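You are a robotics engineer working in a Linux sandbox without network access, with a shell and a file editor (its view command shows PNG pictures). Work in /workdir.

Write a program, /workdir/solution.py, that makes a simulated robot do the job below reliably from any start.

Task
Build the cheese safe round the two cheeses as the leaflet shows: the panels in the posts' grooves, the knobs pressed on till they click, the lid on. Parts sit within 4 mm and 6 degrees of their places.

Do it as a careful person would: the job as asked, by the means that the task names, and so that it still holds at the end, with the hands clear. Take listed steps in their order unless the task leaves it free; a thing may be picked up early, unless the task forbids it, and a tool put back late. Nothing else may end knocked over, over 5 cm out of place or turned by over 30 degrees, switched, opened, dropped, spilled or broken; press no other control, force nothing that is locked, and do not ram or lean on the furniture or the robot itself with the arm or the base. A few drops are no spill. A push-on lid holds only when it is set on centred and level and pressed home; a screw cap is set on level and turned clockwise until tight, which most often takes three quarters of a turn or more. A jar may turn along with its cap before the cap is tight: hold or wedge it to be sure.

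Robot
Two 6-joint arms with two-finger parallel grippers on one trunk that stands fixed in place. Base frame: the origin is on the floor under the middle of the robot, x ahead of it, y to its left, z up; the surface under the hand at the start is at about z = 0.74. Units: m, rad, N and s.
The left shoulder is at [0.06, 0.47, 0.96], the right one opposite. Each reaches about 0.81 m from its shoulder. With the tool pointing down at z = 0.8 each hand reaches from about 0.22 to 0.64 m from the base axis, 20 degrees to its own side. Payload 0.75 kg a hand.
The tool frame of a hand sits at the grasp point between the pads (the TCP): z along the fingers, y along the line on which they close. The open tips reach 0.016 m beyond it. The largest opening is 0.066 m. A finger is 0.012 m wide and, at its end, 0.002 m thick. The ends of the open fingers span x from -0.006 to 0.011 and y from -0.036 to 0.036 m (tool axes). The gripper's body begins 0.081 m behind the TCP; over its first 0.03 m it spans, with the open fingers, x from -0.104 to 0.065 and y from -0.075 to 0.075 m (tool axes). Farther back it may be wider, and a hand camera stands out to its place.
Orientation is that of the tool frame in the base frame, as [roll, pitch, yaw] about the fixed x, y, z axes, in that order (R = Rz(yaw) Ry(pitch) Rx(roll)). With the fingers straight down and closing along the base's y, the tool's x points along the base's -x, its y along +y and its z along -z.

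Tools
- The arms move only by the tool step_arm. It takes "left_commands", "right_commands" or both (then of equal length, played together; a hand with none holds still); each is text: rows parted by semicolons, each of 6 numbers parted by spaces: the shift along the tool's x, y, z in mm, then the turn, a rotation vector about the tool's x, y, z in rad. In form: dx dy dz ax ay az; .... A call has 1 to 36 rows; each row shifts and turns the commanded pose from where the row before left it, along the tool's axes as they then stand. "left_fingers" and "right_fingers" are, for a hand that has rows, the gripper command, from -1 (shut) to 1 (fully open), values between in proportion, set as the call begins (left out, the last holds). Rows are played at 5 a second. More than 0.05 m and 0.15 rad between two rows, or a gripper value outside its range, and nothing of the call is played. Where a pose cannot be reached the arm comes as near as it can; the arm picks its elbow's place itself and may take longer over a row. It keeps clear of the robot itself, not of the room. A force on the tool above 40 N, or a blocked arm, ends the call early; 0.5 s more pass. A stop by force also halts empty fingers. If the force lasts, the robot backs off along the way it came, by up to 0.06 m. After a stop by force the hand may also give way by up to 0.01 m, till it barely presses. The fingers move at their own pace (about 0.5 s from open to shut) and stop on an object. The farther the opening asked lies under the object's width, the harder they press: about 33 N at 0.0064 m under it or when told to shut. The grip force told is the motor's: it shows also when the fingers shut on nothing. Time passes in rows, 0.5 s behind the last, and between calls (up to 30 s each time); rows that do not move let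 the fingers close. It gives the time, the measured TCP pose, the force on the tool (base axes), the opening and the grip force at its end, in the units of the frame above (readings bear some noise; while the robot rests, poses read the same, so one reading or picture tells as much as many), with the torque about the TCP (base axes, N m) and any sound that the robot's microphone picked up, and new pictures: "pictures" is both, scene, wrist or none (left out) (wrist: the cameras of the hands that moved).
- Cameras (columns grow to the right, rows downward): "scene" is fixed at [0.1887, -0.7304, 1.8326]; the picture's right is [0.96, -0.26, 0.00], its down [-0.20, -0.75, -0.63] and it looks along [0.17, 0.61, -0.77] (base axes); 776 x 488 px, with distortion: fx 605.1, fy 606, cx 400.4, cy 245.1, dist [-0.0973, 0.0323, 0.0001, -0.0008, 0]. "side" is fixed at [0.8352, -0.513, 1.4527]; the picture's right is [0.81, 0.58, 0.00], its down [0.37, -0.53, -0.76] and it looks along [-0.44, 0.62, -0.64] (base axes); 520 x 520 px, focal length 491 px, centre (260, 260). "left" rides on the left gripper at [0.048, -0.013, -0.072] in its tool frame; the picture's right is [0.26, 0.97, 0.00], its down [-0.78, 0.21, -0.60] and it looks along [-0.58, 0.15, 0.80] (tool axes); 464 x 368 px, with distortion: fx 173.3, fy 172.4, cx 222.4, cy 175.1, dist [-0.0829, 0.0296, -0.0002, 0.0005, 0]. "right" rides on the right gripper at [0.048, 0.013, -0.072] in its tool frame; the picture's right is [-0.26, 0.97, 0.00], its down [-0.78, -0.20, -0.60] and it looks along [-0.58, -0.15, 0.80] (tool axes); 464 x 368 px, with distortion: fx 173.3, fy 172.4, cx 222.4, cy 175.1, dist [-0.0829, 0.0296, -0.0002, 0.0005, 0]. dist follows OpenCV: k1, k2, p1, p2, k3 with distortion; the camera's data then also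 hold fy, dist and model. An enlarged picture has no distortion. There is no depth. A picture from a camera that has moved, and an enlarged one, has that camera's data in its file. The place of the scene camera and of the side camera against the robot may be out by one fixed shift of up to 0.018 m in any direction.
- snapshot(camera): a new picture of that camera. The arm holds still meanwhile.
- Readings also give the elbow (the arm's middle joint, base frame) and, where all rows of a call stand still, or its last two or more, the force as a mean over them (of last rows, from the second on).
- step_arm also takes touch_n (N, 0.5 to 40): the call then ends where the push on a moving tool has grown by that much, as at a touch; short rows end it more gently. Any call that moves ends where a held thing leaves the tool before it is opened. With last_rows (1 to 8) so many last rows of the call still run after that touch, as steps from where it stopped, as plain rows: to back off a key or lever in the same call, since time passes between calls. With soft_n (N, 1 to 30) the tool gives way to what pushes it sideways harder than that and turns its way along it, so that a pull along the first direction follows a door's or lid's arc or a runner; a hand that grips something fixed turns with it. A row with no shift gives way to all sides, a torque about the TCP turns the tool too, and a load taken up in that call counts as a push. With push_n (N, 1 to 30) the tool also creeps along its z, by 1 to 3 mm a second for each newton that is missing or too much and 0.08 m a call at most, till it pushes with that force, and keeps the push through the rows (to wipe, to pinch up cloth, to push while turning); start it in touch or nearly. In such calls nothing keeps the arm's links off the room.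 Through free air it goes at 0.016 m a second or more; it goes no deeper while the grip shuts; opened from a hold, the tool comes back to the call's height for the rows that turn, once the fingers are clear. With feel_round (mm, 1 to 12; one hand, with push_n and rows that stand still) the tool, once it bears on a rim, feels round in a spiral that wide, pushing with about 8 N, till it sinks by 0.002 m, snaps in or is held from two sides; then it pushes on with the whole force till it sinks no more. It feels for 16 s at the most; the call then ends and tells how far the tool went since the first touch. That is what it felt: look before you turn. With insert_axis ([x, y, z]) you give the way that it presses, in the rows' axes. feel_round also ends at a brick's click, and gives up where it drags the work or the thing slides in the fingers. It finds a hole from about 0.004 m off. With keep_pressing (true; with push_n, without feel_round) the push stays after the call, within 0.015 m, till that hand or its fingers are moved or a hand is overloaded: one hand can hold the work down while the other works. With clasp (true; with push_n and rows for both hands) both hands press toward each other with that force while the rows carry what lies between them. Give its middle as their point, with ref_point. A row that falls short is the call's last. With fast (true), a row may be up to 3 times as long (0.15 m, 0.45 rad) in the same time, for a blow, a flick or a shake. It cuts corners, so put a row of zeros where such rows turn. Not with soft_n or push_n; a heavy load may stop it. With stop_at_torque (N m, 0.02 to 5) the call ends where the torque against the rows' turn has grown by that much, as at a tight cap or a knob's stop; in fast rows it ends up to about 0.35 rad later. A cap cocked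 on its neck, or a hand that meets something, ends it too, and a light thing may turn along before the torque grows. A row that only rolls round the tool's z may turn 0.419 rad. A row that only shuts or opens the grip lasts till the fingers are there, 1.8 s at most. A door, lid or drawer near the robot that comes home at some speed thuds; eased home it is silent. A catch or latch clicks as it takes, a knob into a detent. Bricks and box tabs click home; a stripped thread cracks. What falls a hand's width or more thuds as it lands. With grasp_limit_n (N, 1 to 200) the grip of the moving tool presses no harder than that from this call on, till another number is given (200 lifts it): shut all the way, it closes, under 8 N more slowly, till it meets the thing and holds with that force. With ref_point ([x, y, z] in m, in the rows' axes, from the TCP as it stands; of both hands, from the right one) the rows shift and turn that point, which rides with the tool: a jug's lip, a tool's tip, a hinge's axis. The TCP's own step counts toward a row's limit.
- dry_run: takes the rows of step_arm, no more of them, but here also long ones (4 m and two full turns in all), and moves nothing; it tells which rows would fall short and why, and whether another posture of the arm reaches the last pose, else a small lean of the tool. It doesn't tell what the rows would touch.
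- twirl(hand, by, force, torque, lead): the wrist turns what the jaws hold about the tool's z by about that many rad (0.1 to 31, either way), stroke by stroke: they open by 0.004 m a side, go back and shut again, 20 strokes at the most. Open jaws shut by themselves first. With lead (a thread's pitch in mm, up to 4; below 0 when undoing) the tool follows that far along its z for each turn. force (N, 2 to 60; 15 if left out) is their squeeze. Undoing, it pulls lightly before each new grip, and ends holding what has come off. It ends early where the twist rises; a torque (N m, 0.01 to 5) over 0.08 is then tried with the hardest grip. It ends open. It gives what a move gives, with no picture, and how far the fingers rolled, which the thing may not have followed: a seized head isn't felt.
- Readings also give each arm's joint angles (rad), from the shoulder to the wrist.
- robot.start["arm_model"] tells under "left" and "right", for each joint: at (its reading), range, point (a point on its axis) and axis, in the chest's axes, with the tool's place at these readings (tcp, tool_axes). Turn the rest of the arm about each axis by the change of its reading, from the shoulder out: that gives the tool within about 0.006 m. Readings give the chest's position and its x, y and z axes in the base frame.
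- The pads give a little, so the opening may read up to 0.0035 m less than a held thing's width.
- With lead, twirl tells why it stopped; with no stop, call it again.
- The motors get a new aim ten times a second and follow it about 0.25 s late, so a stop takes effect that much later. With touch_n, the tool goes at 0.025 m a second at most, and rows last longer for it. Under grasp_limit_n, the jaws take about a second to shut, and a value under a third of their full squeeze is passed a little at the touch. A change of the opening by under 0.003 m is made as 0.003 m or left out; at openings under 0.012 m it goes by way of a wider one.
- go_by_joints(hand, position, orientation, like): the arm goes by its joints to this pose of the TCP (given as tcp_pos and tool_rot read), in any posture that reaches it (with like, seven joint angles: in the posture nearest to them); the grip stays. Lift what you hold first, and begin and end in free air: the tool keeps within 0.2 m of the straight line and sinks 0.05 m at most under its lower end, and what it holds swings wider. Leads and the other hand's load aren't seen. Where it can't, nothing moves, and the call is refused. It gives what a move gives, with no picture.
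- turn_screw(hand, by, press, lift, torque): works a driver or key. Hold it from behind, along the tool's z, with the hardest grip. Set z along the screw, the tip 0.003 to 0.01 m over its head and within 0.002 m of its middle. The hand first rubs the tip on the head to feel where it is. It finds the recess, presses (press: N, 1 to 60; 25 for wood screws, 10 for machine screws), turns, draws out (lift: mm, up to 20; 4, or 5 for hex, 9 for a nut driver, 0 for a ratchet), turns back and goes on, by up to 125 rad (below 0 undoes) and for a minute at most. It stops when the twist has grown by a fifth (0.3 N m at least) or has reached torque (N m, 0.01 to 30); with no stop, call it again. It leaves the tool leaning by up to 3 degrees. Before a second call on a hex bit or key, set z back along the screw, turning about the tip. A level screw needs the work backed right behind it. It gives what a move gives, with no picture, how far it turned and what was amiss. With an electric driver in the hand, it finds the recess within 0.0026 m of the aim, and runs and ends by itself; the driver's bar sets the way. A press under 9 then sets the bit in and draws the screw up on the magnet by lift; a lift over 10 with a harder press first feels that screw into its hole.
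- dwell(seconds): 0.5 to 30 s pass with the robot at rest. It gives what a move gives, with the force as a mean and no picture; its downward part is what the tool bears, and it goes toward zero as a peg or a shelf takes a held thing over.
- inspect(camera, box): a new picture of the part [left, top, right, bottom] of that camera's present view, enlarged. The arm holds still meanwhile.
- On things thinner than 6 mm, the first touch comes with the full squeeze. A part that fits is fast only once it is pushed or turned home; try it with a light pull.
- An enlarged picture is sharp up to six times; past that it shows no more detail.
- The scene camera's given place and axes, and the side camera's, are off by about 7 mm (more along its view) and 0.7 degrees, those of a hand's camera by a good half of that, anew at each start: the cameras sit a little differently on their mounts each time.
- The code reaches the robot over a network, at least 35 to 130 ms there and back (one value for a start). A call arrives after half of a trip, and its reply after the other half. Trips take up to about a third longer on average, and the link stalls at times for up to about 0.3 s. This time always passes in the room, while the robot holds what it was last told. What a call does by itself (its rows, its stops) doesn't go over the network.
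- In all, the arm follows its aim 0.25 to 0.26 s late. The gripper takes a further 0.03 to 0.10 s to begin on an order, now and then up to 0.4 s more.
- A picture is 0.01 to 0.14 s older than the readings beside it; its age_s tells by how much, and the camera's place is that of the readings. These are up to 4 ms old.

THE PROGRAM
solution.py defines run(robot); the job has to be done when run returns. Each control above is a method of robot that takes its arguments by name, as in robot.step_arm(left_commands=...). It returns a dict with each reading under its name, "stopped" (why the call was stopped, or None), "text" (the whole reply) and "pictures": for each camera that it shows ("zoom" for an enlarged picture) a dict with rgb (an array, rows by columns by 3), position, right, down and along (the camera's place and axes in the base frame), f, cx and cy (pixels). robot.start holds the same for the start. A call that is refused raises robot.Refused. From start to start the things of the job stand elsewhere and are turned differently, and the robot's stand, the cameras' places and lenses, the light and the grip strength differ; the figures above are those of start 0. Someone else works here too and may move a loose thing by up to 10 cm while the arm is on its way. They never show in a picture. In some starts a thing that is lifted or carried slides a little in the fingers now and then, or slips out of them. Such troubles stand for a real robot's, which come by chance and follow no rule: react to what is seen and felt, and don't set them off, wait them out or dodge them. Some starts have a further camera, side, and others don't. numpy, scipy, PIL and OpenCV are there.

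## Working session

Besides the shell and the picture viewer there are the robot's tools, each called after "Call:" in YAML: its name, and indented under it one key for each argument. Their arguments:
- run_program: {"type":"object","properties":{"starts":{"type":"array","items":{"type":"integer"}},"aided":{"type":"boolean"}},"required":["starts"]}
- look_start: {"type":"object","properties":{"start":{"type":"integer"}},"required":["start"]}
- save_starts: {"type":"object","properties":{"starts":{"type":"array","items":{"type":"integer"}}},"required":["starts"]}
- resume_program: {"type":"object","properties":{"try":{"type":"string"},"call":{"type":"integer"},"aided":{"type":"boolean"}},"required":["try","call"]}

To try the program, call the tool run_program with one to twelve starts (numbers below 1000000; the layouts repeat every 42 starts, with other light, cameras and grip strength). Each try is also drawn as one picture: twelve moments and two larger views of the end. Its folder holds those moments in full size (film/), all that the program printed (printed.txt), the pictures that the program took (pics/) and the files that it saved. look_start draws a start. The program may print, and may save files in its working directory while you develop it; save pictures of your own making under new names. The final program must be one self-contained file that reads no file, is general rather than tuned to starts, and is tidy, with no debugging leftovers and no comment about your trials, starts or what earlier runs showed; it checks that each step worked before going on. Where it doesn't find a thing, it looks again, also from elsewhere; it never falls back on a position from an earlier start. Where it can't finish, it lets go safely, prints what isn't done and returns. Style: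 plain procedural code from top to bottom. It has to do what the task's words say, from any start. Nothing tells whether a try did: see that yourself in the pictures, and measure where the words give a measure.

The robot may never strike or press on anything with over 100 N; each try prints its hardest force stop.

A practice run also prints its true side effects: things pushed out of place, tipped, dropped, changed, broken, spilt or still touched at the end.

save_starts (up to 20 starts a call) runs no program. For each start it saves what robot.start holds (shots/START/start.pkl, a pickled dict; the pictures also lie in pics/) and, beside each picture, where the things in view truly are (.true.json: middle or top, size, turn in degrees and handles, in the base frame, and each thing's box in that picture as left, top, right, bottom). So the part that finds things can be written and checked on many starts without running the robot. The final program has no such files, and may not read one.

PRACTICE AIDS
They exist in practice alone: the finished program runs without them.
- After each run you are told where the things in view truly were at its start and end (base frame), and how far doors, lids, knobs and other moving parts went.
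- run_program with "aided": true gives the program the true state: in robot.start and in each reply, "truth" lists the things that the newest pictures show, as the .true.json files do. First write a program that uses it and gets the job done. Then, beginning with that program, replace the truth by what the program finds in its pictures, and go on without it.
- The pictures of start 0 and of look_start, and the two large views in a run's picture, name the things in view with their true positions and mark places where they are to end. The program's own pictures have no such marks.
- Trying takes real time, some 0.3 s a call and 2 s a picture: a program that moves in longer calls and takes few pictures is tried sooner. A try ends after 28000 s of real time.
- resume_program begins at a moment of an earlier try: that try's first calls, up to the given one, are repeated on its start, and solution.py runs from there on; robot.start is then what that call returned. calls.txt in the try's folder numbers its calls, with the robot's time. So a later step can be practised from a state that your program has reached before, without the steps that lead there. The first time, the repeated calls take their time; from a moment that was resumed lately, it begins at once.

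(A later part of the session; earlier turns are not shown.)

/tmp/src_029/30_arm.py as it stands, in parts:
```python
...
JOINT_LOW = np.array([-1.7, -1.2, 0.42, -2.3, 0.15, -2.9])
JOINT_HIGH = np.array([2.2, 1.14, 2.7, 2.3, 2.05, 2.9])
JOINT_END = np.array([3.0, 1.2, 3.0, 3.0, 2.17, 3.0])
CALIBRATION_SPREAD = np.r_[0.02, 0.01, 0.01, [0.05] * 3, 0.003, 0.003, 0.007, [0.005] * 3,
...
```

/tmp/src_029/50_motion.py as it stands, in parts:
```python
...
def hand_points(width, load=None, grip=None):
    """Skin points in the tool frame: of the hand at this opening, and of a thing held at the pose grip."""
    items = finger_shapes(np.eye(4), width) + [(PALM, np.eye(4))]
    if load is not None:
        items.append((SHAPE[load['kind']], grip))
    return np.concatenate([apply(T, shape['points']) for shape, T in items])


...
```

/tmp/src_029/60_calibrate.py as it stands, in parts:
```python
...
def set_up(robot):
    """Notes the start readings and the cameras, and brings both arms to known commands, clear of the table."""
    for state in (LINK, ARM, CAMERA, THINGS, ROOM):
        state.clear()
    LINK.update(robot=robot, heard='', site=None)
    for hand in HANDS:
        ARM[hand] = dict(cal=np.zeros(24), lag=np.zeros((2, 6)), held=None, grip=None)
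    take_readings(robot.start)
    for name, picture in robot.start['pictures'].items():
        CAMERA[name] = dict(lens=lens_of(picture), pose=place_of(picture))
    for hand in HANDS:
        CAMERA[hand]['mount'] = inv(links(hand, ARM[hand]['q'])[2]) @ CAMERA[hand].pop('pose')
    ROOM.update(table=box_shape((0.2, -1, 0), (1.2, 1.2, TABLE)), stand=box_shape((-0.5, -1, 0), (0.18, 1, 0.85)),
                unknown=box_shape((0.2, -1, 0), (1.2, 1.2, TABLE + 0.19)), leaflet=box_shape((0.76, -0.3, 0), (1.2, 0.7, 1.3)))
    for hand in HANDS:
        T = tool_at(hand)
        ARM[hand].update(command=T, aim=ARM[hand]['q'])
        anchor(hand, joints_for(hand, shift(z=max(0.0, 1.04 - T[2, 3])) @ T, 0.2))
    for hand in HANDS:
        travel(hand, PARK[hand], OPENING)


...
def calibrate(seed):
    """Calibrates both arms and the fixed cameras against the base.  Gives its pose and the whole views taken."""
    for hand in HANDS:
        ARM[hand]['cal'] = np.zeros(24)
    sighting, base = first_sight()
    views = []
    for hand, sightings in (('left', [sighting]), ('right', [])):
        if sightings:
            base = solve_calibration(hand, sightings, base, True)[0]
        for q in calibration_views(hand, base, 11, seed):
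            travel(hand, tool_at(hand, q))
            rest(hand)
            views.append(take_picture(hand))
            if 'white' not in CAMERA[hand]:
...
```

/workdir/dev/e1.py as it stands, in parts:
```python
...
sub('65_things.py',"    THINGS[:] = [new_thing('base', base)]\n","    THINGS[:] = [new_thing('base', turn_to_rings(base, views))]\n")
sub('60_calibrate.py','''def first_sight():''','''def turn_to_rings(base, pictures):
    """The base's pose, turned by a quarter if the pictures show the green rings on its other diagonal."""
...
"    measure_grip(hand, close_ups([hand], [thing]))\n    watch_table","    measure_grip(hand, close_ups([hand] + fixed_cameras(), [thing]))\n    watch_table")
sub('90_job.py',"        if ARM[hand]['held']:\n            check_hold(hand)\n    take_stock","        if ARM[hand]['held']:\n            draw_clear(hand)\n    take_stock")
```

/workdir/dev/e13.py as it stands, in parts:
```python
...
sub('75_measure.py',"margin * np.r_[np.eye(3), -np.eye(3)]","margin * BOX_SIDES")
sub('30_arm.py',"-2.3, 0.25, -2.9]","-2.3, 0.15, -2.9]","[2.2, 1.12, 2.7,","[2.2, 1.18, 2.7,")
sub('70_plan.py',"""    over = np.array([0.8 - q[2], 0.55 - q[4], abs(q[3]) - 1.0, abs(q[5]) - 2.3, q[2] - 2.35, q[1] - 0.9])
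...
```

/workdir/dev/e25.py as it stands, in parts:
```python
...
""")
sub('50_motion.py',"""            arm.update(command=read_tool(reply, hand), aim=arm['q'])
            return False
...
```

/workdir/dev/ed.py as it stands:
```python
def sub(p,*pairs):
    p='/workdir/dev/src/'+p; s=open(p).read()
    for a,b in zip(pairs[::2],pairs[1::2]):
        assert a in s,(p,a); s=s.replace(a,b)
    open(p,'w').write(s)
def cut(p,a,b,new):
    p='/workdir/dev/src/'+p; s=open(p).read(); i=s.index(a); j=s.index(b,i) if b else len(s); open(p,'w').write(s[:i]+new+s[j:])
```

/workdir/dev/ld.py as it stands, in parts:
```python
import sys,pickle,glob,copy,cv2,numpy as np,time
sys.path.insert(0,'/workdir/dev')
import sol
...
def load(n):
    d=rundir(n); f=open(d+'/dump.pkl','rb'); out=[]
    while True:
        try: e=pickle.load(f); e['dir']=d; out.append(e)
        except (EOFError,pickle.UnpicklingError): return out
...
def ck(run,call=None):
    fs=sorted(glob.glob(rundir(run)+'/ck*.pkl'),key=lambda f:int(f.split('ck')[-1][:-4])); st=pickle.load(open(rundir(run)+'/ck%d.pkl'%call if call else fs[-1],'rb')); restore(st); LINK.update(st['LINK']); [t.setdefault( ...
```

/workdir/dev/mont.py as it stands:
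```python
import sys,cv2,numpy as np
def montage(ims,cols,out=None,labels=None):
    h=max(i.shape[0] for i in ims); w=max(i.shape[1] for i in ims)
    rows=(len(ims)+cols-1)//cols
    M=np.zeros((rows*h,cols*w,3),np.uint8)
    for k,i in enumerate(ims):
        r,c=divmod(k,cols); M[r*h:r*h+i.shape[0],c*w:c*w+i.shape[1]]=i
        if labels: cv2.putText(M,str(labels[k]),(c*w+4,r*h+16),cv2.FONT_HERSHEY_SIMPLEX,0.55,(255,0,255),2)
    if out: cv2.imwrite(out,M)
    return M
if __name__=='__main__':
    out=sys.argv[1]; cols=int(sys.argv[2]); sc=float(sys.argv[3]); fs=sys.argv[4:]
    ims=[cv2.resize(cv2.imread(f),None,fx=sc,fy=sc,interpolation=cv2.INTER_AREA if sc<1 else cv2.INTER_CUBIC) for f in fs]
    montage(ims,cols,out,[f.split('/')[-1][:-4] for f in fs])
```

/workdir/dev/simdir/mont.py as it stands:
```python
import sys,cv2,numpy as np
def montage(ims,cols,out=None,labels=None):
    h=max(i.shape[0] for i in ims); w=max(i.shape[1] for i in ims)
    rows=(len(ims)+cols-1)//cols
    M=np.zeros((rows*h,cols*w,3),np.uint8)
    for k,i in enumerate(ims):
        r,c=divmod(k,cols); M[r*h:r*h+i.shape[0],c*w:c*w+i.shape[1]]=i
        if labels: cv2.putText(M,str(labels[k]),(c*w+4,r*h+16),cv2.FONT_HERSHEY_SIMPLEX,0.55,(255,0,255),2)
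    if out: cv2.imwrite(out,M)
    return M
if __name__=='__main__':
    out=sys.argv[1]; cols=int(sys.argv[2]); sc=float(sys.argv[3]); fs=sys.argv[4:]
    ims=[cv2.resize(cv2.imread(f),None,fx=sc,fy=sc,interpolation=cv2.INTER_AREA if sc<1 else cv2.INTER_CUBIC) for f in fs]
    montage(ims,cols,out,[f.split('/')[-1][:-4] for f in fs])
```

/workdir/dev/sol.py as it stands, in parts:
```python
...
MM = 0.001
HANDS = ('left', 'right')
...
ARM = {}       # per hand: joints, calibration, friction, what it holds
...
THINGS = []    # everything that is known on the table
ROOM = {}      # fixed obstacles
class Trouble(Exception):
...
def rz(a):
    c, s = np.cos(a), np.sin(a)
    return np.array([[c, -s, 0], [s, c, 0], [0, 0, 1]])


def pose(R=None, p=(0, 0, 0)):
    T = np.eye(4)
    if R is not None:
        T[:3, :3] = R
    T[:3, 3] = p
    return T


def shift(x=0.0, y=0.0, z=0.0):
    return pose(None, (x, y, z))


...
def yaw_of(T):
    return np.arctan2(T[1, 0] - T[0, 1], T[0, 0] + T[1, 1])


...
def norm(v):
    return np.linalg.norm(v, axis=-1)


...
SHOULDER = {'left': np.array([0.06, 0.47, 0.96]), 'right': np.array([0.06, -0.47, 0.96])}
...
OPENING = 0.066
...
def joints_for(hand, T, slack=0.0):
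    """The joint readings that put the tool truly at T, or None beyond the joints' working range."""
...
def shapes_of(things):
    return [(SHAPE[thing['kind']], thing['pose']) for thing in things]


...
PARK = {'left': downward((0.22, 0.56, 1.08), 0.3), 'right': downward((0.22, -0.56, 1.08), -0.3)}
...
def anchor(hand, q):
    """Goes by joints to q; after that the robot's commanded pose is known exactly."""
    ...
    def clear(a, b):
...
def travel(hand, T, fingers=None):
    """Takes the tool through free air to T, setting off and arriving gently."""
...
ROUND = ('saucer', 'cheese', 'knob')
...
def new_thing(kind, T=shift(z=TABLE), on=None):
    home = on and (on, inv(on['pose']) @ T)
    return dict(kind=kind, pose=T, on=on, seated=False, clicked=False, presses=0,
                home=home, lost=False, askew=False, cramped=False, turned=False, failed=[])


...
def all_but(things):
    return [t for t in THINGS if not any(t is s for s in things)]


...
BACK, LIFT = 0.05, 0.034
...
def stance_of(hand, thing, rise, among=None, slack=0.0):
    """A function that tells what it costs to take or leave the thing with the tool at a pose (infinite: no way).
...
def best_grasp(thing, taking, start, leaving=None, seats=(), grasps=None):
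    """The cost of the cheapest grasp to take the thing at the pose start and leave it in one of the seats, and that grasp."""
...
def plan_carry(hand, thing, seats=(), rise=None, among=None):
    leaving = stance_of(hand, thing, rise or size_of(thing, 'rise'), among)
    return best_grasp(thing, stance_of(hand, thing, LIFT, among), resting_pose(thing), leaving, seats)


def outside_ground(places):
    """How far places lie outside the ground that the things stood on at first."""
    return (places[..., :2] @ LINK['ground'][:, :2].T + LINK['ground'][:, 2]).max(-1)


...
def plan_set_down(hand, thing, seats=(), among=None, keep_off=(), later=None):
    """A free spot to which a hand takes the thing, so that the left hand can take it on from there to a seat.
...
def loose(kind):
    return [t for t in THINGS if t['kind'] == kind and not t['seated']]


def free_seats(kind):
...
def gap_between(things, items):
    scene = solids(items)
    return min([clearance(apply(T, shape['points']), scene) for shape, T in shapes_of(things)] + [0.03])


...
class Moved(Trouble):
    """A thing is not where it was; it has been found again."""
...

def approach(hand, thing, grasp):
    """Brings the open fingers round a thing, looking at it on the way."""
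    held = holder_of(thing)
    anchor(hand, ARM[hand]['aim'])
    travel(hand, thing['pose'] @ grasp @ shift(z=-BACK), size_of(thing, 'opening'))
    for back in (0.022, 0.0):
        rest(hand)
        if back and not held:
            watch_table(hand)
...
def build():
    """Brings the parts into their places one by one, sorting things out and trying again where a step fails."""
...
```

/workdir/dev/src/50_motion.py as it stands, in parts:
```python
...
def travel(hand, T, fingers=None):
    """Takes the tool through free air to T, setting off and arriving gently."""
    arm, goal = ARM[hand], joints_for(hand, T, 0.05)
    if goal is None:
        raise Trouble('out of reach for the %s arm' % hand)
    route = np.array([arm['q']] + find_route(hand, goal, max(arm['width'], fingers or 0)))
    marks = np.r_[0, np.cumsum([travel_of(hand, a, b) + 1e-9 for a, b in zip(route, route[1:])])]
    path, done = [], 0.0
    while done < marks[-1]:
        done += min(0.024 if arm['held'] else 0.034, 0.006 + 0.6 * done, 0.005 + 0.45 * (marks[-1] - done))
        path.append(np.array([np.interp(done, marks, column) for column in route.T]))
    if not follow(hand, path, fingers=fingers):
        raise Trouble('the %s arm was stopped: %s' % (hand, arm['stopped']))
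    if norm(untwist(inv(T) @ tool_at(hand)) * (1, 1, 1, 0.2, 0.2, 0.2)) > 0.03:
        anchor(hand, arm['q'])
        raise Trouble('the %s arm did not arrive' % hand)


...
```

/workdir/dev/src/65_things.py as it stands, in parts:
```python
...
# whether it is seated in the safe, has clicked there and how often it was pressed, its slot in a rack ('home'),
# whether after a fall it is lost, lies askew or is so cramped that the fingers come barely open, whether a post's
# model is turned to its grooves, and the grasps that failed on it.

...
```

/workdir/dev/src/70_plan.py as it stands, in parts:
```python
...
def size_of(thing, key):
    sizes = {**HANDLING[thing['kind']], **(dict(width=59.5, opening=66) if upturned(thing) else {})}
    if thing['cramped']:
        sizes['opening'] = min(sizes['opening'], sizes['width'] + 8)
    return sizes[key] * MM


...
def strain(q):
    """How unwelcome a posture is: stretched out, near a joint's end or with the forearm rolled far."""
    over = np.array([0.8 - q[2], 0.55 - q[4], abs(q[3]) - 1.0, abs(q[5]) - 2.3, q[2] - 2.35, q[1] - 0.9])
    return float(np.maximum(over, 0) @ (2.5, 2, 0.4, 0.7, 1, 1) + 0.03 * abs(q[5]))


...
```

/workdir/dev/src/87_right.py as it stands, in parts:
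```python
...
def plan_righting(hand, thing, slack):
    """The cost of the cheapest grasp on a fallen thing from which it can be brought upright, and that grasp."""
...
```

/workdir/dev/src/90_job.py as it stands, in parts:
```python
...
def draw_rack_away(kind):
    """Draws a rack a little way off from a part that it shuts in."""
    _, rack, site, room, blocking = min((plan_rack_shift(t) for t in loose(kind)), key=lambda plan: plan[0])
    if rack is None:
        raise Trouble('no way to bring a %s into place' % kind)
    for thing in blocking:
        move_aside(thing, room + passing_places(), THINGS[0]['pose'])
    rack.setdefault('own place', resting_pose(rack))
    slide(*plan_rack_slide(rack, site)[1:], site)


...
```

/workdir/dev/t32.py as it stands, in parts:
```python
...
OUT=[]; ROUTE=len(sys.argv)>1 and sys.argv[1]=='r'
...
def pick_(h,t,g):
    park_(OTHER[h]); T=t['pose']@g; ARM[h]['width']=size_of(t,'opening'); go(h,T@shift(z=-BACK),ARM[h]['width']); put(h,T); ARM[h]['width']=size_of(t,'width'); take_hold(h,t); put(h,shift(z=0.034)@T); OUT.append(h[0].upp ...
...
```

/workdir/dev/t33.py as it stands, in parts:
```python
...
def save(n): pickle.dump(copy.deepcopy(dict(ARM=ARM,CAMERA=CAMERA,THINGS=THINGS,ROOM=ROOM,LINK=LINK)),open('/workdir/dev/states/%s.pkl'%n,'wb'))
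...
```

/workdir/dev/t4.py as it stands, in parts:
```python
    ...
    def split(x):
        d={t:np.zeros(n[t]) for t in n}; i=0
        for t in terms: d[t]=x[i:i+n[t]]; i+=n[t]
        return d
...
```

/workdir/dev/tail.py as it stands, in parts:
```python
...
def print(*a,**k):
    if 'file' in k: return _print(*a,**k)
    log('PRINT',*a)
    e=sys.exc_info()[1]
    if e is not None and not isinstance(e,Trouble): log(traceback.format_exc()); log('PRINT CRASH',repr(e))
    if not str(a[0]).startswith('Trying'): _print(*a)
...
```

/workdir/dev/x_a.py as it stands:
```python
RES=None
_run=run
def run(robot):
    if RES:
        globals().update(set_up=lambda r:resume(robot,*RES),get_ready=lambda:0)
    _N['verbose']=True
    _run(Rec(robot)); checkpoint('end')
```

```bash
cd /workdir/dev && python - <<'E'
from ed import *
sub('60_calibrate.py','''        anchor(hand, joints_for(hand, shift(z=max(0.0, 1.04 - T[2, 3])) @ T, 0.2))
    for hand in HANDS:
        travel(hand, PARK[hand], OPENING)
''','''        inward, rise = (SHOULDER[hand] - T[:3, 3])[:2], max(0.0, 1.04 - T[2, 3])
        raised = [joints_for(hand, shift(*inward * share, rise) @ T) for share in (0, 0.03, 0.06, 0.1, 0.15, 0.25)]
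        anchor(hand, next((q for q in raised if q is not None), ARM[hand]['q']))
''','''        ARM[hand]['cal'] = np.zeros(24)
    sighting''','''        ARM[hand]['cal'] = np.zeros(24)
        travel(hand, PARK[hand], OPENING)
    sighting''')
E
cd .. && python dev/build.py x_a.py && W=120 bash dev/lg.sh 031_start225 | grep "approach\|set_down\|slid" | head -40 | awk '{printf "%s; ", $0} END {print ""}' | sed 's/approach //g'; cd dev; cat > t66.py <<'E'
from ld import *
ck('031_start225')
for t in THINGS:
    if not t['on']: print(t['kind'],t['pose'][:3,3]*1000,'%.0f'%np.degrees(yaw_of(t['pose'])))
print(ROOM['leaflet'][1][:3,3])
k=loose('knob')[0]
for h in HANDS:
    print(h,ARM[h]['cal'][:6],plan_carry(h,k)[0],plan_carry(h,k,among=[])[0],plan_carry(h,k,free_seats('knob'))[0],plan_set_down(h,k,free_seats('knob'))[0],plan_set_down(h,k)[0])
    print('  slack',best_grasp(k,stance_of(h,k,LIFT,slack=.05),k['pose'])[0],'seat',[best_grasp(k,stance_of(h,k,.03,slack=s),free_seats('knob')[0])[0] for s in (0,.05)])
print(free_seats('knob')[0][:3,3])
E
python t66.py
```

```text
2855 lines
imports ok
 125 241 left saucer [623.8 479.9 739.1] tilt 17;  177 304 left saucer [369.2 527.3 737.3] tilt 22;  222 348 left frame [522.4 278.8 740.1] tilt 0;  241 396 set_down left [360. 560. 740.];  258 421 left base [484. 49.3 739.6] tilt 0;  286 451 slid [-2.1 0.3 -0.2 0.1 0.4 19.1];  286 451 left base [490. 81.2 739.8] tilt 0;  310 481 slid [-1.4 0.7 0.1 -0.1 0.4 -9. ];  310 481 left knob [312.4 26.9 739.5] tilt 0;  329 503 set_down left [464. 152. 740.];  346 531 right cheese [ 522.6 -305.5 741. ] tilt 0;  367 552 set_down right [320. 8. 740.];  386 587 left cheese [318.2 8.9 741.1] tilt 0;  431 642 right cheese [ 401.8 -407.6 740.8] tilt 0;  450 660 set_down right [320. 8. 740.];  469 698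 left cheese [319.5 8.2 741. ] tilt 0;  533 762 left post [368.8 259.7 762.3] tilt 0;  577 804 left post [369.8 203.9 761.3] tilt 0;  626 848 left post [367.4 315.8 761.9] tilt 0;  674 895 left post [365.1 371.7 761.6] tilt 15;  728 966 right panel [ 426.9 -177.1 745.2] tilt 55;  753 992 left panel [269.4 63.1 944. ] tilt 15;  815 1073 right panel [ 385.1 -178. 744.6] tilt 55;  840 1098 left panel [269.8 69.4 949.1] tilt 15;  900 1178 right panel [ 342.2 -179.3 744.7] tilt 55;  925 1203 left panel [268.7 68.5 947.2] tilt 15;  984 1274 left panel [ 298.1 -179.5 745.4] tilt 30; 1045 1343 left frame [360.6 559.8 739.6] tilt 0; 1093 1392 left knob [463.3 153.6 739.3] tilt 0; 1148 1445 left knob [285.9 72.1 739.4] tilt 0; 1206 1500 left knob [330. 126. 739.4] tilt 0; 
base [515.01 363.44 739.5 ] 105
lid [ 678.82 -264.31  737.45] 84
panel_rack [ 353.16 -179.44  742.28] -89
post_rack [368.19 287.87 738.8 ] -88
knob [616.87 -19.58 739.44] 0
[0.66 0.05 0.74]
left [ 0.   -0.01  0.    0.04 -0.   -0.02] inf inf inf inf inf
  slack inf seat [np.float64(0.11110960624719128), np.float64(0.11110960624719128)]
right [-0.01 -0.    0.   -0.02 -0.03  0.07] inf inf inf inf inf
  slack 2.2867378566500776 seat [inf, inf]
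[0.62 0.3  0.9 ]
```

```bash
cd /workdir/dev && cat > t67.py <<'E'
from ld import *
d=pickle.load(open('../shots/220/start.pkl','rb'))
m=d['arm_model']['right']; print([np.round(j['range'],2).tolist() for j in (m['joints'] if isinstance(m,dict) and 'joints' in m else m)] if True else 0)
seen={}
for r in sorted(glob.glob('../runs/0[23]*_start*'))[::-1]:
    s=int(r.split('start')[-1])%42; fs=sorted(glob.glob(r+'/ck*.pkl'),key=lambda f:int(f.split('ck')[-1][:-4]))
    if s in seen or not fs: continue
    st=pickle.load(open(fs[0],'rb'))
    if len(st['THINGS'])<20: continue
    seen[s]=sorted([(round(min(norm((t['pose'][:3,3]-SHOULDER[h])[:2]) for h in HANDS),3),t['kind']) for t in st['THINGS'] if t['kind'] in ROUND+('lid',)])[-1]
print(sorted([(float(v[0]),v[1],k) for k,v in seen.items()])[::-1][:16],len(seen))
E
python t67.py
```

```text
  File "/workdir/dev/t67.py", line 3, in <module>
    m=d['arm_model']['right']; print([np.round(j['range'],2).tolist() for j in (m['joints'] if isinstance(m,dict) and 'joints' in m else m)] if True else 0)
                                               ~^^^^^^^^^
TypeError: string indices must be integers, not 'str'
```

```bash
cd /workdir/dev && sed -i "3s/.*/import re; print(re.findall(r\"range.: (.[^\\\\]]*.)\",str(d['arm_model']['right'])))/" t67.py && python t67.py
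```

```text
['[[-3.05433, 3.05433]']
[(0.716, 'knob', 15), (0.71, 'lid', 7), (0.709, 'knob', 32), (0.708, 'lid', 30), (0.705, 'lid', 39), (0.704, 'knob', 5), (0.702, 'knob', 25), (0.693, 'lid', 20), (0.693, 'lid', 10), (0.693, 'knob', 16), (0.688, 'cheese', 17), (0.687, 'cheese', 6), (0.684, 'knob', 34), (0.683, 'knob', 0), (0.681, 'lid', 9), (0.679, 'lid', 33)] 40
```

```bash
cd /workdir/dev && python - <<'E'
import pickle
d=pickle.load(open('../shots/220/start.pkl','rb')); print(d['arm_model']['right']['range'])
E
cat > t68.py <<'E'
from ld import *
# largest shoulder angle / smallest elbow angle ever reached and the aims there
out=[]
for r in sorted(glob.glob('../runs/031_*'))+sorted(glob.glob('../runs/029_*')):
    D=[e for e in load(r.split('/')[-1]) if e['tag']=='step']
    e=max(D,key=lambda e:e['q'][1]); f=min(D,key=lambda e:e['q'][2]); out.append('%s q1 %.3f/%.3f q2 %.2f'%(r[-3:],e['q'][1],e['aim'][1],f['q'][2]))
print('; '.join(out))
E
python t68.py; grep -h "out of reach" ../runs/*/log.txt | grep " ! " | cut -c1-330 | head -5
```

```text
[[-3.05433, 3.05433], [-1.81514, 1.22173], [0.0, 0.0], [0.03491, 3.10669], [-3.05433, 3.05433], [-1.8326, 2.19911], [-3.05433, 3.05433]]
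219 q1 1.122/1.093 q2 0.35; 220 q1 -0.578/-0.597 q2 2.03; 221 q1 1.035/1.021 q2 0.54; 222 q1 0.951/0.949 q2 0.50; 223 q1 1.127/1.116 q2 0.50; 224 q1 1.085/1.082 q2 0.50; 225 q1 1.055/1.042 q2 0.58; 226 q1 1.124/1.068 q2 0.55; 227 q1 1.111/1.053 q2 0.59; 248 q1 1.049/1.038 q2 0.58; 170 q1 1.098/1.083 q2 0.55; 171 q1 1.035/1.021 q2 0.56; 175 q1 1.102/1.092 q2 0.51; 181 q1 1.128/1.120 q2 0.52; 182 q1 1.098/1.086 q2 0.53; 185 q1 1.153/1.148 q2 0.49; 189 q1 1.145/1.128 q2 0.54; 196 q1 1.034/1.024 q2 0.53; 206 q1 1.010/0.998 q2 0.56; 207 q1 1.182/1.177 q2 0.55
 217  366    ! step_arm None | left hand out of reach, approached as far as the arm can: row 1 (row 1: joint 2 at its end (1 is at the shoulder); short by 0.006 m and 0.017 rad)
```

```bash
cd /workdir/dev && grep -n "slack" src/[5-9]*.py | grep -v "standing_body\|def best_of\|slack, widths\|\[slack\|slack, slack" | cut -c1-190; cat t33.py
```

```text
src/65_things.py:64:    """Things as one body that may have slid by slack on the table.  Those inside the safe's walls are left out."""
src/70_plan.py:72:def stance_of(hand, thing, rise, among=None, slack=0.0):
src/70_plan.py:76:    the (shape, pose) pairs among: all other things if left out, nothing at all if empty.  With slack the joints may
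src/70_plan.py:80:    margin = np.interp(-points[:, 2], (-0.012, 0.01, 0.06), (0.001, 0.003, 0.005)) * (0.25 if slack else 1)
src/70_plan.py:90:            postures = [joints_for(hand, P, slack) for P in poses]
src/80_skills.py:125:    for slack, extra in ((0.0, 0), (0.05, 2)):
src/80_skills.py:126:        stance = stance_of(hand, thing, rise, slack=slack)
src/80_skills.py:203:    top, stance = apply(knob['pose'], np.array([0, 0, 23 * MM])), stance_of(hand, knob, LIFT, slack=0.05)
src/87_right.py:77:def plan_righting(hand, thing, slack):
src/87_right.py:79:    taking, T = stance_of(hand, thing, LIFT, slack=slack), thing['pose']
src/87_right.py:98:    for slack, cramped in ((0.0, False), (0.05, False), (0.05, True)):
src/87_right.py:100:        (_, grasp), hand = cheapest((plan_righting(hand, thing, slack), hand) for hand in HANDS)
src/87_right.py:127:    for slack, height, extra in ((0.0, 0, 0), (0.05, 3 * MM, 1.5), (0.05, 7 * MM, 4)):
src/87_right.py:128:        stance = stance_of(hand, thing, LIFT, slack=slack)
from t32 import *
P=lambda X:np.c_[(0.75-X[:,1])*530,(0.8-X[:,0])*530].astype(np.int32)
def save(n): pickle.dump(copy.deepcopy(dict(ARM=ARM,CAMERA=CAMERA,THINGS=THINGS,ROOM=ROOM,LINK=LINK)),open('/workdir/dev/states/%s.pkl'%n,'wb'))
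def back(n): st=pickle.load(open('/workdir/dev/states/%s.pkl'%n,'rb')); restore(st); LINK.update(st['LINK'])
def show(names):
    ims=[]
    for n in names:
        back(n); im=draw(n); ims.append(im)
        for p in P(table_spots(0.0,0.01,[],-1)[0]): im[p[1],p[0]]=(150,150,150)
        for h,c in (('left',(255,150,150)),('right',(255,150,255))):
            for r in (0.52,0.66): cv2.circle(im,(int((0.75-SHOULDER[h][1])*530),int((0.8-SHOULDER[h][0])*530)),int(r*530),c,1)
    while len(ims)%3: ims.append(ims[-1]*0)
    cv2.imwrite('/workdir/dev/m1.png',np.vstack([np.hstack(ims[i:i+3]) for i in range(0,len(ims),3)]))
if __name__=='__main__':
  for s in [a for a in sys.argv[1:] if a!='r']:
    if '_' in s: ck(s.split(':')[0],int(s.split(':')[1]) if ':' in s else None)
    else: setup(int(s))
    OUT.clear(); t0=time.time()
    for h in HANDS: ARM[h].update(held=None,grip=None,width=0.066)
    try:
        for k in SEATS:
            job(k)
    except Trouble as e: OUT.append('FAIL %s'%e); save('f'+s.split(':')[0])
    print(s,' '.join(OUT).replace('(0.0)','').replace('(0.1)',''),'%.0fs'%(time.time()-t0),flush=True)
```

```bash
cd /workdir/dev && python - <<'E'
from ed import *
sub('30_arm.py',"JOINT_END = np.array([3.0, 1.2,","JOINT_END = np.array([3.0, 1.21,")
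sub('50_motion.py',"joints_for(hand, T, 0.05)","joints_for(hand, T, 0.08)")
sub('70_plan.py','''    return float(np.maximum(over, 0) @ (2.5, 2, 0.4, 0.7, 1, 1) + 0.03 * abs(q[5]))
''','''    beyond = max(0, (q - JOINT_HIGH).max(), (JOINT_LOW - q).max())
    return float(np.maximum(over, 0) @ (2.5, 2, 0.4, 0.7, 1, 1) + 0.03 * abs(q[5]) + 14 * beyond ** 0.5)
''',"among=None, slack=0.0):","among=None, eased=False):",
'''With slack the joints may
    go that far beyond their working range, and the hand may come closer to things.
    """
    points = hand_points(size_of(thing, 'opening'))
''','''If eased, the joints may
    go up to their ends and the hand may come closer to things.
    """
    points, eased = hand_points(size_of(thing, 'opening')), eased or thing['cramped']
''',"(0.25 if slack else 1)","(0.25 if eased else 1)","joints_for(hand, P, slack)","joints_for(hand, P, 0.065 if eased else 0.05)")
sub('80_skills.py',"for slack, extra in ((0.0, 0), (0.05, 2)):","for eased, extra in ((False, 0), (True, 2)):","slack=slack","eased=eased","slack=0.05","eased=True")
sub('87_right.py',"def plan_righting(hand, thing, slack):","def plan_righting(hand, thing, eased):","slack=slack","eased=eased",
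"for slack, cramped in ((0.0, False), (0.05, False), (0.05, True)):","for eased, cramped in ((False, False), (True, False), (True, True)):",
"plan_righting(hand, thing, slack)","plan_righting(hand, thing, eased)",
"for slack, height, extra in ((0.0, 0, 0), (0.05, 3 * MM, 1.5), (0.05, 7 * MM, 4)):","for eased, height, extra in ((False, 0, 0), (True, 3 * MM, 1.5), (True, 7 * MM, 4)):")
sub('90_job.py','''    if rack is None:
        raise''','''    if rack is None:
        for thing in loose(kind):
            thing['cramped'] = True
        raise''','''"""Draws a rack a little way off from a part that it shuts in."""''','''"""Draws a rack a little way off from a part that it shuts in.  Where that is no help, the part counts as cramped."""''')
sub('65_things.py','''# whether after a fall it is lost, lies askew or is so cramped that the fingers come barely open, whether a post's
''','''# whether it is lost, lies askew after a fall or is so cramped that the fingers come barely open, whether a post's
''')
E
cd .. && python dev/build.py x_a.py && cd dev && sed -i 's/slack=.05/eased=True/; s/slack=s)/eased=s)/' t66.py && python t66.py | tail -5; cat t32.py; cat off.py | head -40
```

```text
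2858 lines
imports ok
left [ 0.   -0.01  0.    0.04 -0.   -0.02] inf inf inf inf inf
  slack 8.28279169062592 seat [np.float64(0.11110960624719128), np.float64(0.11110960624719128)]
right [-0.01 -0.    0.   -0.02 -0.03  0.07] 5.22079172907969 5.072205086472001 inf 5.513299411962922 5.431912012655713
  slack 5.139843877916896 seat [inf, inf]
[0.62 0.3  0.9 ]
from off import *
OUT=[]; ROUTE=len(sys.argv)>1 and sys.argv[1]=='r'
def go(h,T,w=0.03):
    q=joints_for(h,T,0.05)
    if q is None: raise Trouble('reach')
    if ROUTE: sol.find_route(h,q,w)
    put(h,T)
def put(h,T):
    ARM[h]['q']=joints_for(h,T,0.1)
    if ARM[h]['held']: ARM[h]['held']['pose']=tool_at(h)@ARM[h]['grip']
def tl(g): return '%.0f'%np.degrees(np.arccos(-g[2,2]))
def park_(h):
    if norm(tool_at(h)[:3,3]-PARK[h][:3,3])>0.05: go(h,PARK[h])
def pick_(h,t,g):
    park_(OTHER[h]); T=t['pose']@g; ARM[h]['width']=size_of(t,'opening'); go(h,T@shift(z=-BACK),ARM[h]['width']); put(h,T); ARM[h]['width']=size_of(t,'width'); take_hold(h,t); put(h,shift(z=0.034)@T); OUT.append(h[0].upper()+t['kind'][:2]+tl(g))
def drop(h,T):
    t=ARM[h]['held']; put(h,T@inv(ARM[h]['grip'])); ARM[h].update(held=None,grip=None,width=size_of(t,'opening')); t['pose']=T; put(h,tool_at(h)@shift(z=-BACK))
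def set_down_(h,T):
    t=ARM[h]['held']; st=stance_of(h,t,LIFT); T=min(like_poses(t,[T]),key=lambda G:st(G@inv(ARM[h]['grip'])))
    go(h,shift(z=0.034)@T@inv(ARM[h]['grip']),ARM[h]['width']); drop(h,T); OUT[-1]+='>T'
def set_into_(h,base,seats,rise,entry):
    t=ARM[h]['held']; st=stance_of(h,t,size_of(t,'rise')); T=min(like_poses(t,seats),key=lambda G:st(G@inv(ARM[h]['grip']))); OUT[-1]+='(%.1f)'%st(T@inv(ARM[h]['grip']))
    go(h,shift(z=size_of(t,'rise'))@T@inv(ARM[h]['grip']),ARM[h]['width']); drop(h,T); return inv(base['pose'])@T
def check_(h,t,seat): t.update(on=THINGS[0],seated=True)
def recover_(*a): raise KeyError(sys.exc_info())
sol.clicked=lambda:True
def hand_(giver,t,second,meeting):
    go(giver,meeting@inv(ARM[giver]['grip']),0.006); h=OTHER[giver]; ARM[h]['width']=0.022; go(h,meeting@second@shift(z=-BACK),0.022); put(h,meeting@second); take_hold(h,t); ARM[giver].update(held=None); put(giver,tool_at(giver)@shift(z=-BACK)); park_(giver); OUT[-1]+='>H'+tl(second)
def slide_(h,t,g,site):
    g=inv(root_thing(t)['pose'])@t['pose']@g; b=root_thing(t); park_(OTHER[h]); ARM[h]['width']=0.04; go(h,b['pose']@g@shift(z=-BACK),0.04); move_things(group_of(b),site@inv(b['pose'])); put(h,site@g@shift(z=-BACK)); OUT.append('slide%s(%.2f,%.2f)'%(tl(g),*site[:2,3]))
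def job(k):
    while loose(k): sol.make_room(k); sol.put_in(sol.fetch(k))
sol.park=park_; sol.pick=pick_; sol.set_down=set_down_; sol.set_into=set_into_; sol.check_seat=check_; sol.hand_over=hand_; sol.slide=slide_; sol.inspect_posts=lambda:0
if __name__=='__main__':
  for s in [int(a) for a in sys.argv[1:] if a!='r']:
    setup(s); OUT.clear(); t0=time.time()
    for h in HANDS: ARM[h].update(held=None,grip=None,width=0.066)
    for t in THINGS: t.update(lost=False,home=None)
    try:
        for k in SEATS: job(k)
    except Trouble as e: OUT.append('FAIL %s'%e)
    print(s,' '.join(OUT).replace('(0.0)','').replace('(0.1)',''),'%.0fs'%(time.time()-t0),flush=True)
from ld import *
L=pickle.load(open('/workdir/dev/states/layouts.pkl','rb'))
ST=pickle.load(open('/workdir/dev/states/1.pkl','rb'))[0]
def setup(s):
    restore(ST); sol.THINGS[:]=copy.deepcopy(L[s])
    for t in THINGS: t.update(seated=False,failed=[],lost=False,home=None,askew=False,first=t['pose'])
    LINK.update(site=None,heard='')
    for h in HANDS: ARM[h]['cal']=np.zeros(24); ARM[h]['q']=joints_for(h,PARK[h])
    base=THINGS[0]['pose']; ground=corners_of(THINGS)[:,:2]; LINK['ground']=ConvexHull(ground).equations; LINK['middle']=base[1,3]
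    near=ground[np.abs(ground[:,1]-base[1,3])<0.12,0].max()
    ROOM['leaflet']=box_shape((0,-0.25,-0.05),(0.3,0.4,0.4))[0],pose(ry(0.3),(max(near+0.025,0.66),base[1,3],TABLE))
def draw(title=''):
    im=np.full((330,640,3),255,np.uint8); P=lambda X:np.c_[(0.75-X[:,1])*530,(0.8-X[:,0])*530].astype(np.int32)
    for t in THINGS:
        c=cv2.convexHull(P(corners_of([t]))); cv2.polylines(im,[c],True,dict(base=(0,0,0),frame=(0,120,200),lid=(0,150,0),panel=(0,200,0),knob=(0,0,255),saucer=(0,0,180),cheese=(0,200,200)).get(t['kind'],(120,120,120)),1)
    cv2.putText(im,title,(5,15),0,.5,(0,0,0)); return im
```

```bash
cd /workdir/dev && cat > firsts.py <<'E'
import glob,pickle
seen={}
for r in sorted(glob.glob('/workdir/runs/0[2-9]*_start*'))[::-1]:
    s=int(r.split('start')[-1])%42; fs=sorted(glob.glob(r+'/ck*.pkl'),key=lambda f:int(f.split('ck')[-1][:-4]))
    if s in seen or not fs or int(fs[0].split('ck')[-1][:-4])>135: continue
    if len(pickle.load(open(fs[0],'rb'))['THINGS'])>=20: seen[s]=r.split('/')[-1]+':'+fs[0].split('ck')[-1][:-4]
print(' '.join(seen[k] for k in sorted(seen)))
E
python firsts.py > firsts.txt; wc -w firsts.txt; export OMP_NUM_THREADS=1 OPENBLAS_NUM_THREADS=1; cat firsts.txt | xargs -n 4 -P 2 timeout 560 python t33.py > o33.txt 2>&1; sed 's/^0.._start//; s/L[a-z][a-z]0 //g' o33.txt | cut -c1-260 | grep "FAIL\|^225\|Error\|([3-9]\."; wc -l o33.txt
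```

```text
36 firsts.txt
Still running in the background as job /tmp/bash_jobs.1000/36041a09fbb4 (pid 8803).
```

```bash
cd /workdir/dev && wc -l o33.txt; sed 's/^0.._start//; s/L[a-z][a-z]0 //g' o33.txt | awk '{printf "%s %s%s; ",$1,$NF,($0~/FAIL/?" FAIL":"")}'; grep start225 o33.txt
```

```text
25 o33.txt
0:124 40s; 5:123 76s; 170:123 49s; 175:124 38s; 219:123 43s; 171:127 130s; 10:124 63s; 4:123 30s; 221:124 51s; 222:125 45s; 225:125 110s; 223:125 51s; 226:122 59s; 224:124 51s; 19:122 74s; 24:124 64s; 25:125 42s; 189:125 450s; 26:123 56s; 196:125 39s; 155:126 35s; 27:123 114s; 30:124 50s; 32:124 55s; 31:124 43s; 031_start225:125 Lsa17 Lsa22(0.2) Lfr0>T slide0(0.49,0.08) slide0(0.52,0.37) Rkn47>T Lkn0>T Rch0>T Lch0 Rch0>T Lch0 Lpo0 Lpo0 Lpo0 Lpo15 Rpa55>H15 Rpa55>H15 Rpa55>H15 Lpa30(0.4) Lfr0 Lkn0 Lkn0 Lkn0 Lkn15 Rli30>T Lli0 110s
```

```bash
cd /workdir/dev && sleep 330; grep "start189\|start171\|start27:" o33.txt; grep -c . o33.txt; grep FAIL o33.txt; grep "=====" ../runs/029_start189/log.txt | tail -1; grep "=====" ../runs/029_start171/log.txt | tail -1; pgrep -f t33.py | wc -l
```

```text
029_start171:127 Lsa17 Lsa17 Lfr0>T Lkn30>T slide0(0.49,0.29) Lkn0>T Lkn0>T Rch15>T Lch0 Rch15>T Lch0 Lpo0 Lpo0 Lpo0 Lpo15 Lpa30(0.4) Rpa55>H15 Rpa55>H15 Rpa55>H15(0.4) Lfr0 Lkn0 Lkn0 Lkn0 Lkn15 Rli15>T Lli0 130s
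029_start189:125 Lsa34(0.4) Lsa22(1.4) Lfr0>T slide15(0.59,0.32) Lfr0>T slide0(0.57,0.46) slide0(0.50,0.49) Lkn0>T Rch15>T Lch0 Rch15>T Lch0 Lpo0 Lpo0 Lpo0 Lpo0 Rpa55>H15 Rpa55>H15 Rpa55>H15 Rpa55>H15(0.3) Lfr0 Lkn0 Lkn0 Lkn15 Rkn15>T Lkn0 Rli15>T Lli15 450s
025_start27:123 Lsa22(0.2) Lsa27(0.4) Lfr0>T Lkn30>T slide15(0.49,0.23) Rch0>T Lch0 Rch0>T Lch0 Lpo0 Lpo0 Lpo0 Lpo15 Rpa55>H15 Rpa55>H15 Rpa55>H15 Rpa35>H30(0.3) Lfr0 Lkn0 Lkn15 Lkn8 Lkn15 Rli15>T Lli0 114s
32
1626 2066 ===== end cpu 580 wall 2634
1522 1974 ===== end cpu 266 wall 2223
0
```

```bash
cd /workdir && grep -h "STOCK moved" runs/0[12]*/log.txt runs/031*/log.txt | grep -o "('[a-z_]*'" | sort | uniq -c; grep -h "has moved" runs/02[2-9]*/log.txt runs/031*/log.txt | grep -o "the [a-z_]* has" | sort | uniq -c; cd dev && cat > t69.py <<'E'
# offline stress: things are moved when the arm comes
from t33 import *
sol.take_stock=lambda *a:[]
sol.check_seat=lambda h,t,s:t.update(on=THINGS[0],seated=True)
sol.print=lambda *a:OUT.append('['+a[0][14:44]+']')
F=open('firsts.txt').read().split()
def moving(h,t,g):
    if not t['on'] and rnd.random()<0.25:
        for _ in range(50):
            a=rnd.uniform(0,7); T=shift(*rnd.uniform(.04,.1)*np.array([np.cos(a),np.sin(a)]))@t['pose']@pose(rz(rnd.uniform(-.3,.3))); n=new_thing(t['kind'],T)
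            if gap_between([n],shapes_of(all_but([t]))+[ROOM['leaflet']])>0.01 and outside_ground(T[:2,3])<0.03 and T[0,3]>0.29 and min(norm((T[:3,3]-SHOULDER[x])[:2]) for x in HANDS)<0.71:
                t['pose']=T; OUT.append('M(%.2f,%.2f)'%tuple(T[:2,3])); raise Moved(t['kind'])
    pick_(h,t,g)
sol.pick=moving
for seed in map(int,sys.argv[1:]):
    s=F[seed%len(F)]; rnd=np.random.default_rng(seed); ck(s.split(':')[0],int(s.split(':')[1])); OUT.clear(); t0=time.time()
    for t in THINGS: t.setdefault('presses',0)
    for h in HANDS: ARM[h].update(held=None,grip=None,width=0.066)
    try: sol.build()
    except Exception as e: OUT.append('FAIL %r'%e); save('g%d'%seed)
    print(seed,s,' '.join(OUT).replace('(0.0)','').replace('(0.1)',''),'%.0fs'%(time.time()-t0),flush=True)
E
export OMP_NUM_THREADS=1 OPENBLAS_NUM_THREADS=1; timeout 300 python t69.py 0; mkdir -p /tmp/st && cp sol.py ld.py mont.py off.py t32.py t33.py t69.py firsts.txt /tmp/st/ && cd /tmp/st && sed -i "s#sys.path.insert(0,'/workdir/dev')#sys.path.insert(0,'/tmp/st')#" ld.py && (setsid nohup sh -c 'seq 1 110 | xargs -n 1 -P 1 nice timeout 900 python t69.py' > /workdir/dev/o69.txt 2>&1 &) ; echo started
```

```text
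      7 ('cheese'
      2 ('frame'
      9 ('knob'
      4 ('lid'
      1 ('panel_rack'
      1 ('post'
      7 ('saucer'
      1 the base has
      7 the cheese has
      2 the frame has
      8 the knob has
      2 the lid has
      1 the panel has
      5 the saucer has
0 025_start0:124 Lsa17 Lsa17 Lfr0>T Lkn30>T slide0(0.51,0.17) slide0(0.53,0.32) Lkn0>T Lkn0>T Rch15>T M(0.37,0.06) [cheese.] Lch0 Rch15>T Lch0 Lpo0 Lpo0 Lpo0 Lpo30 Lpa22 Lpa22 Rpa55>H15 Lpa30(1.1) Lfr0 Lkn0 Lkn0 Lkn15 Lkn36 Rli30>T Lli0 38s
started
```

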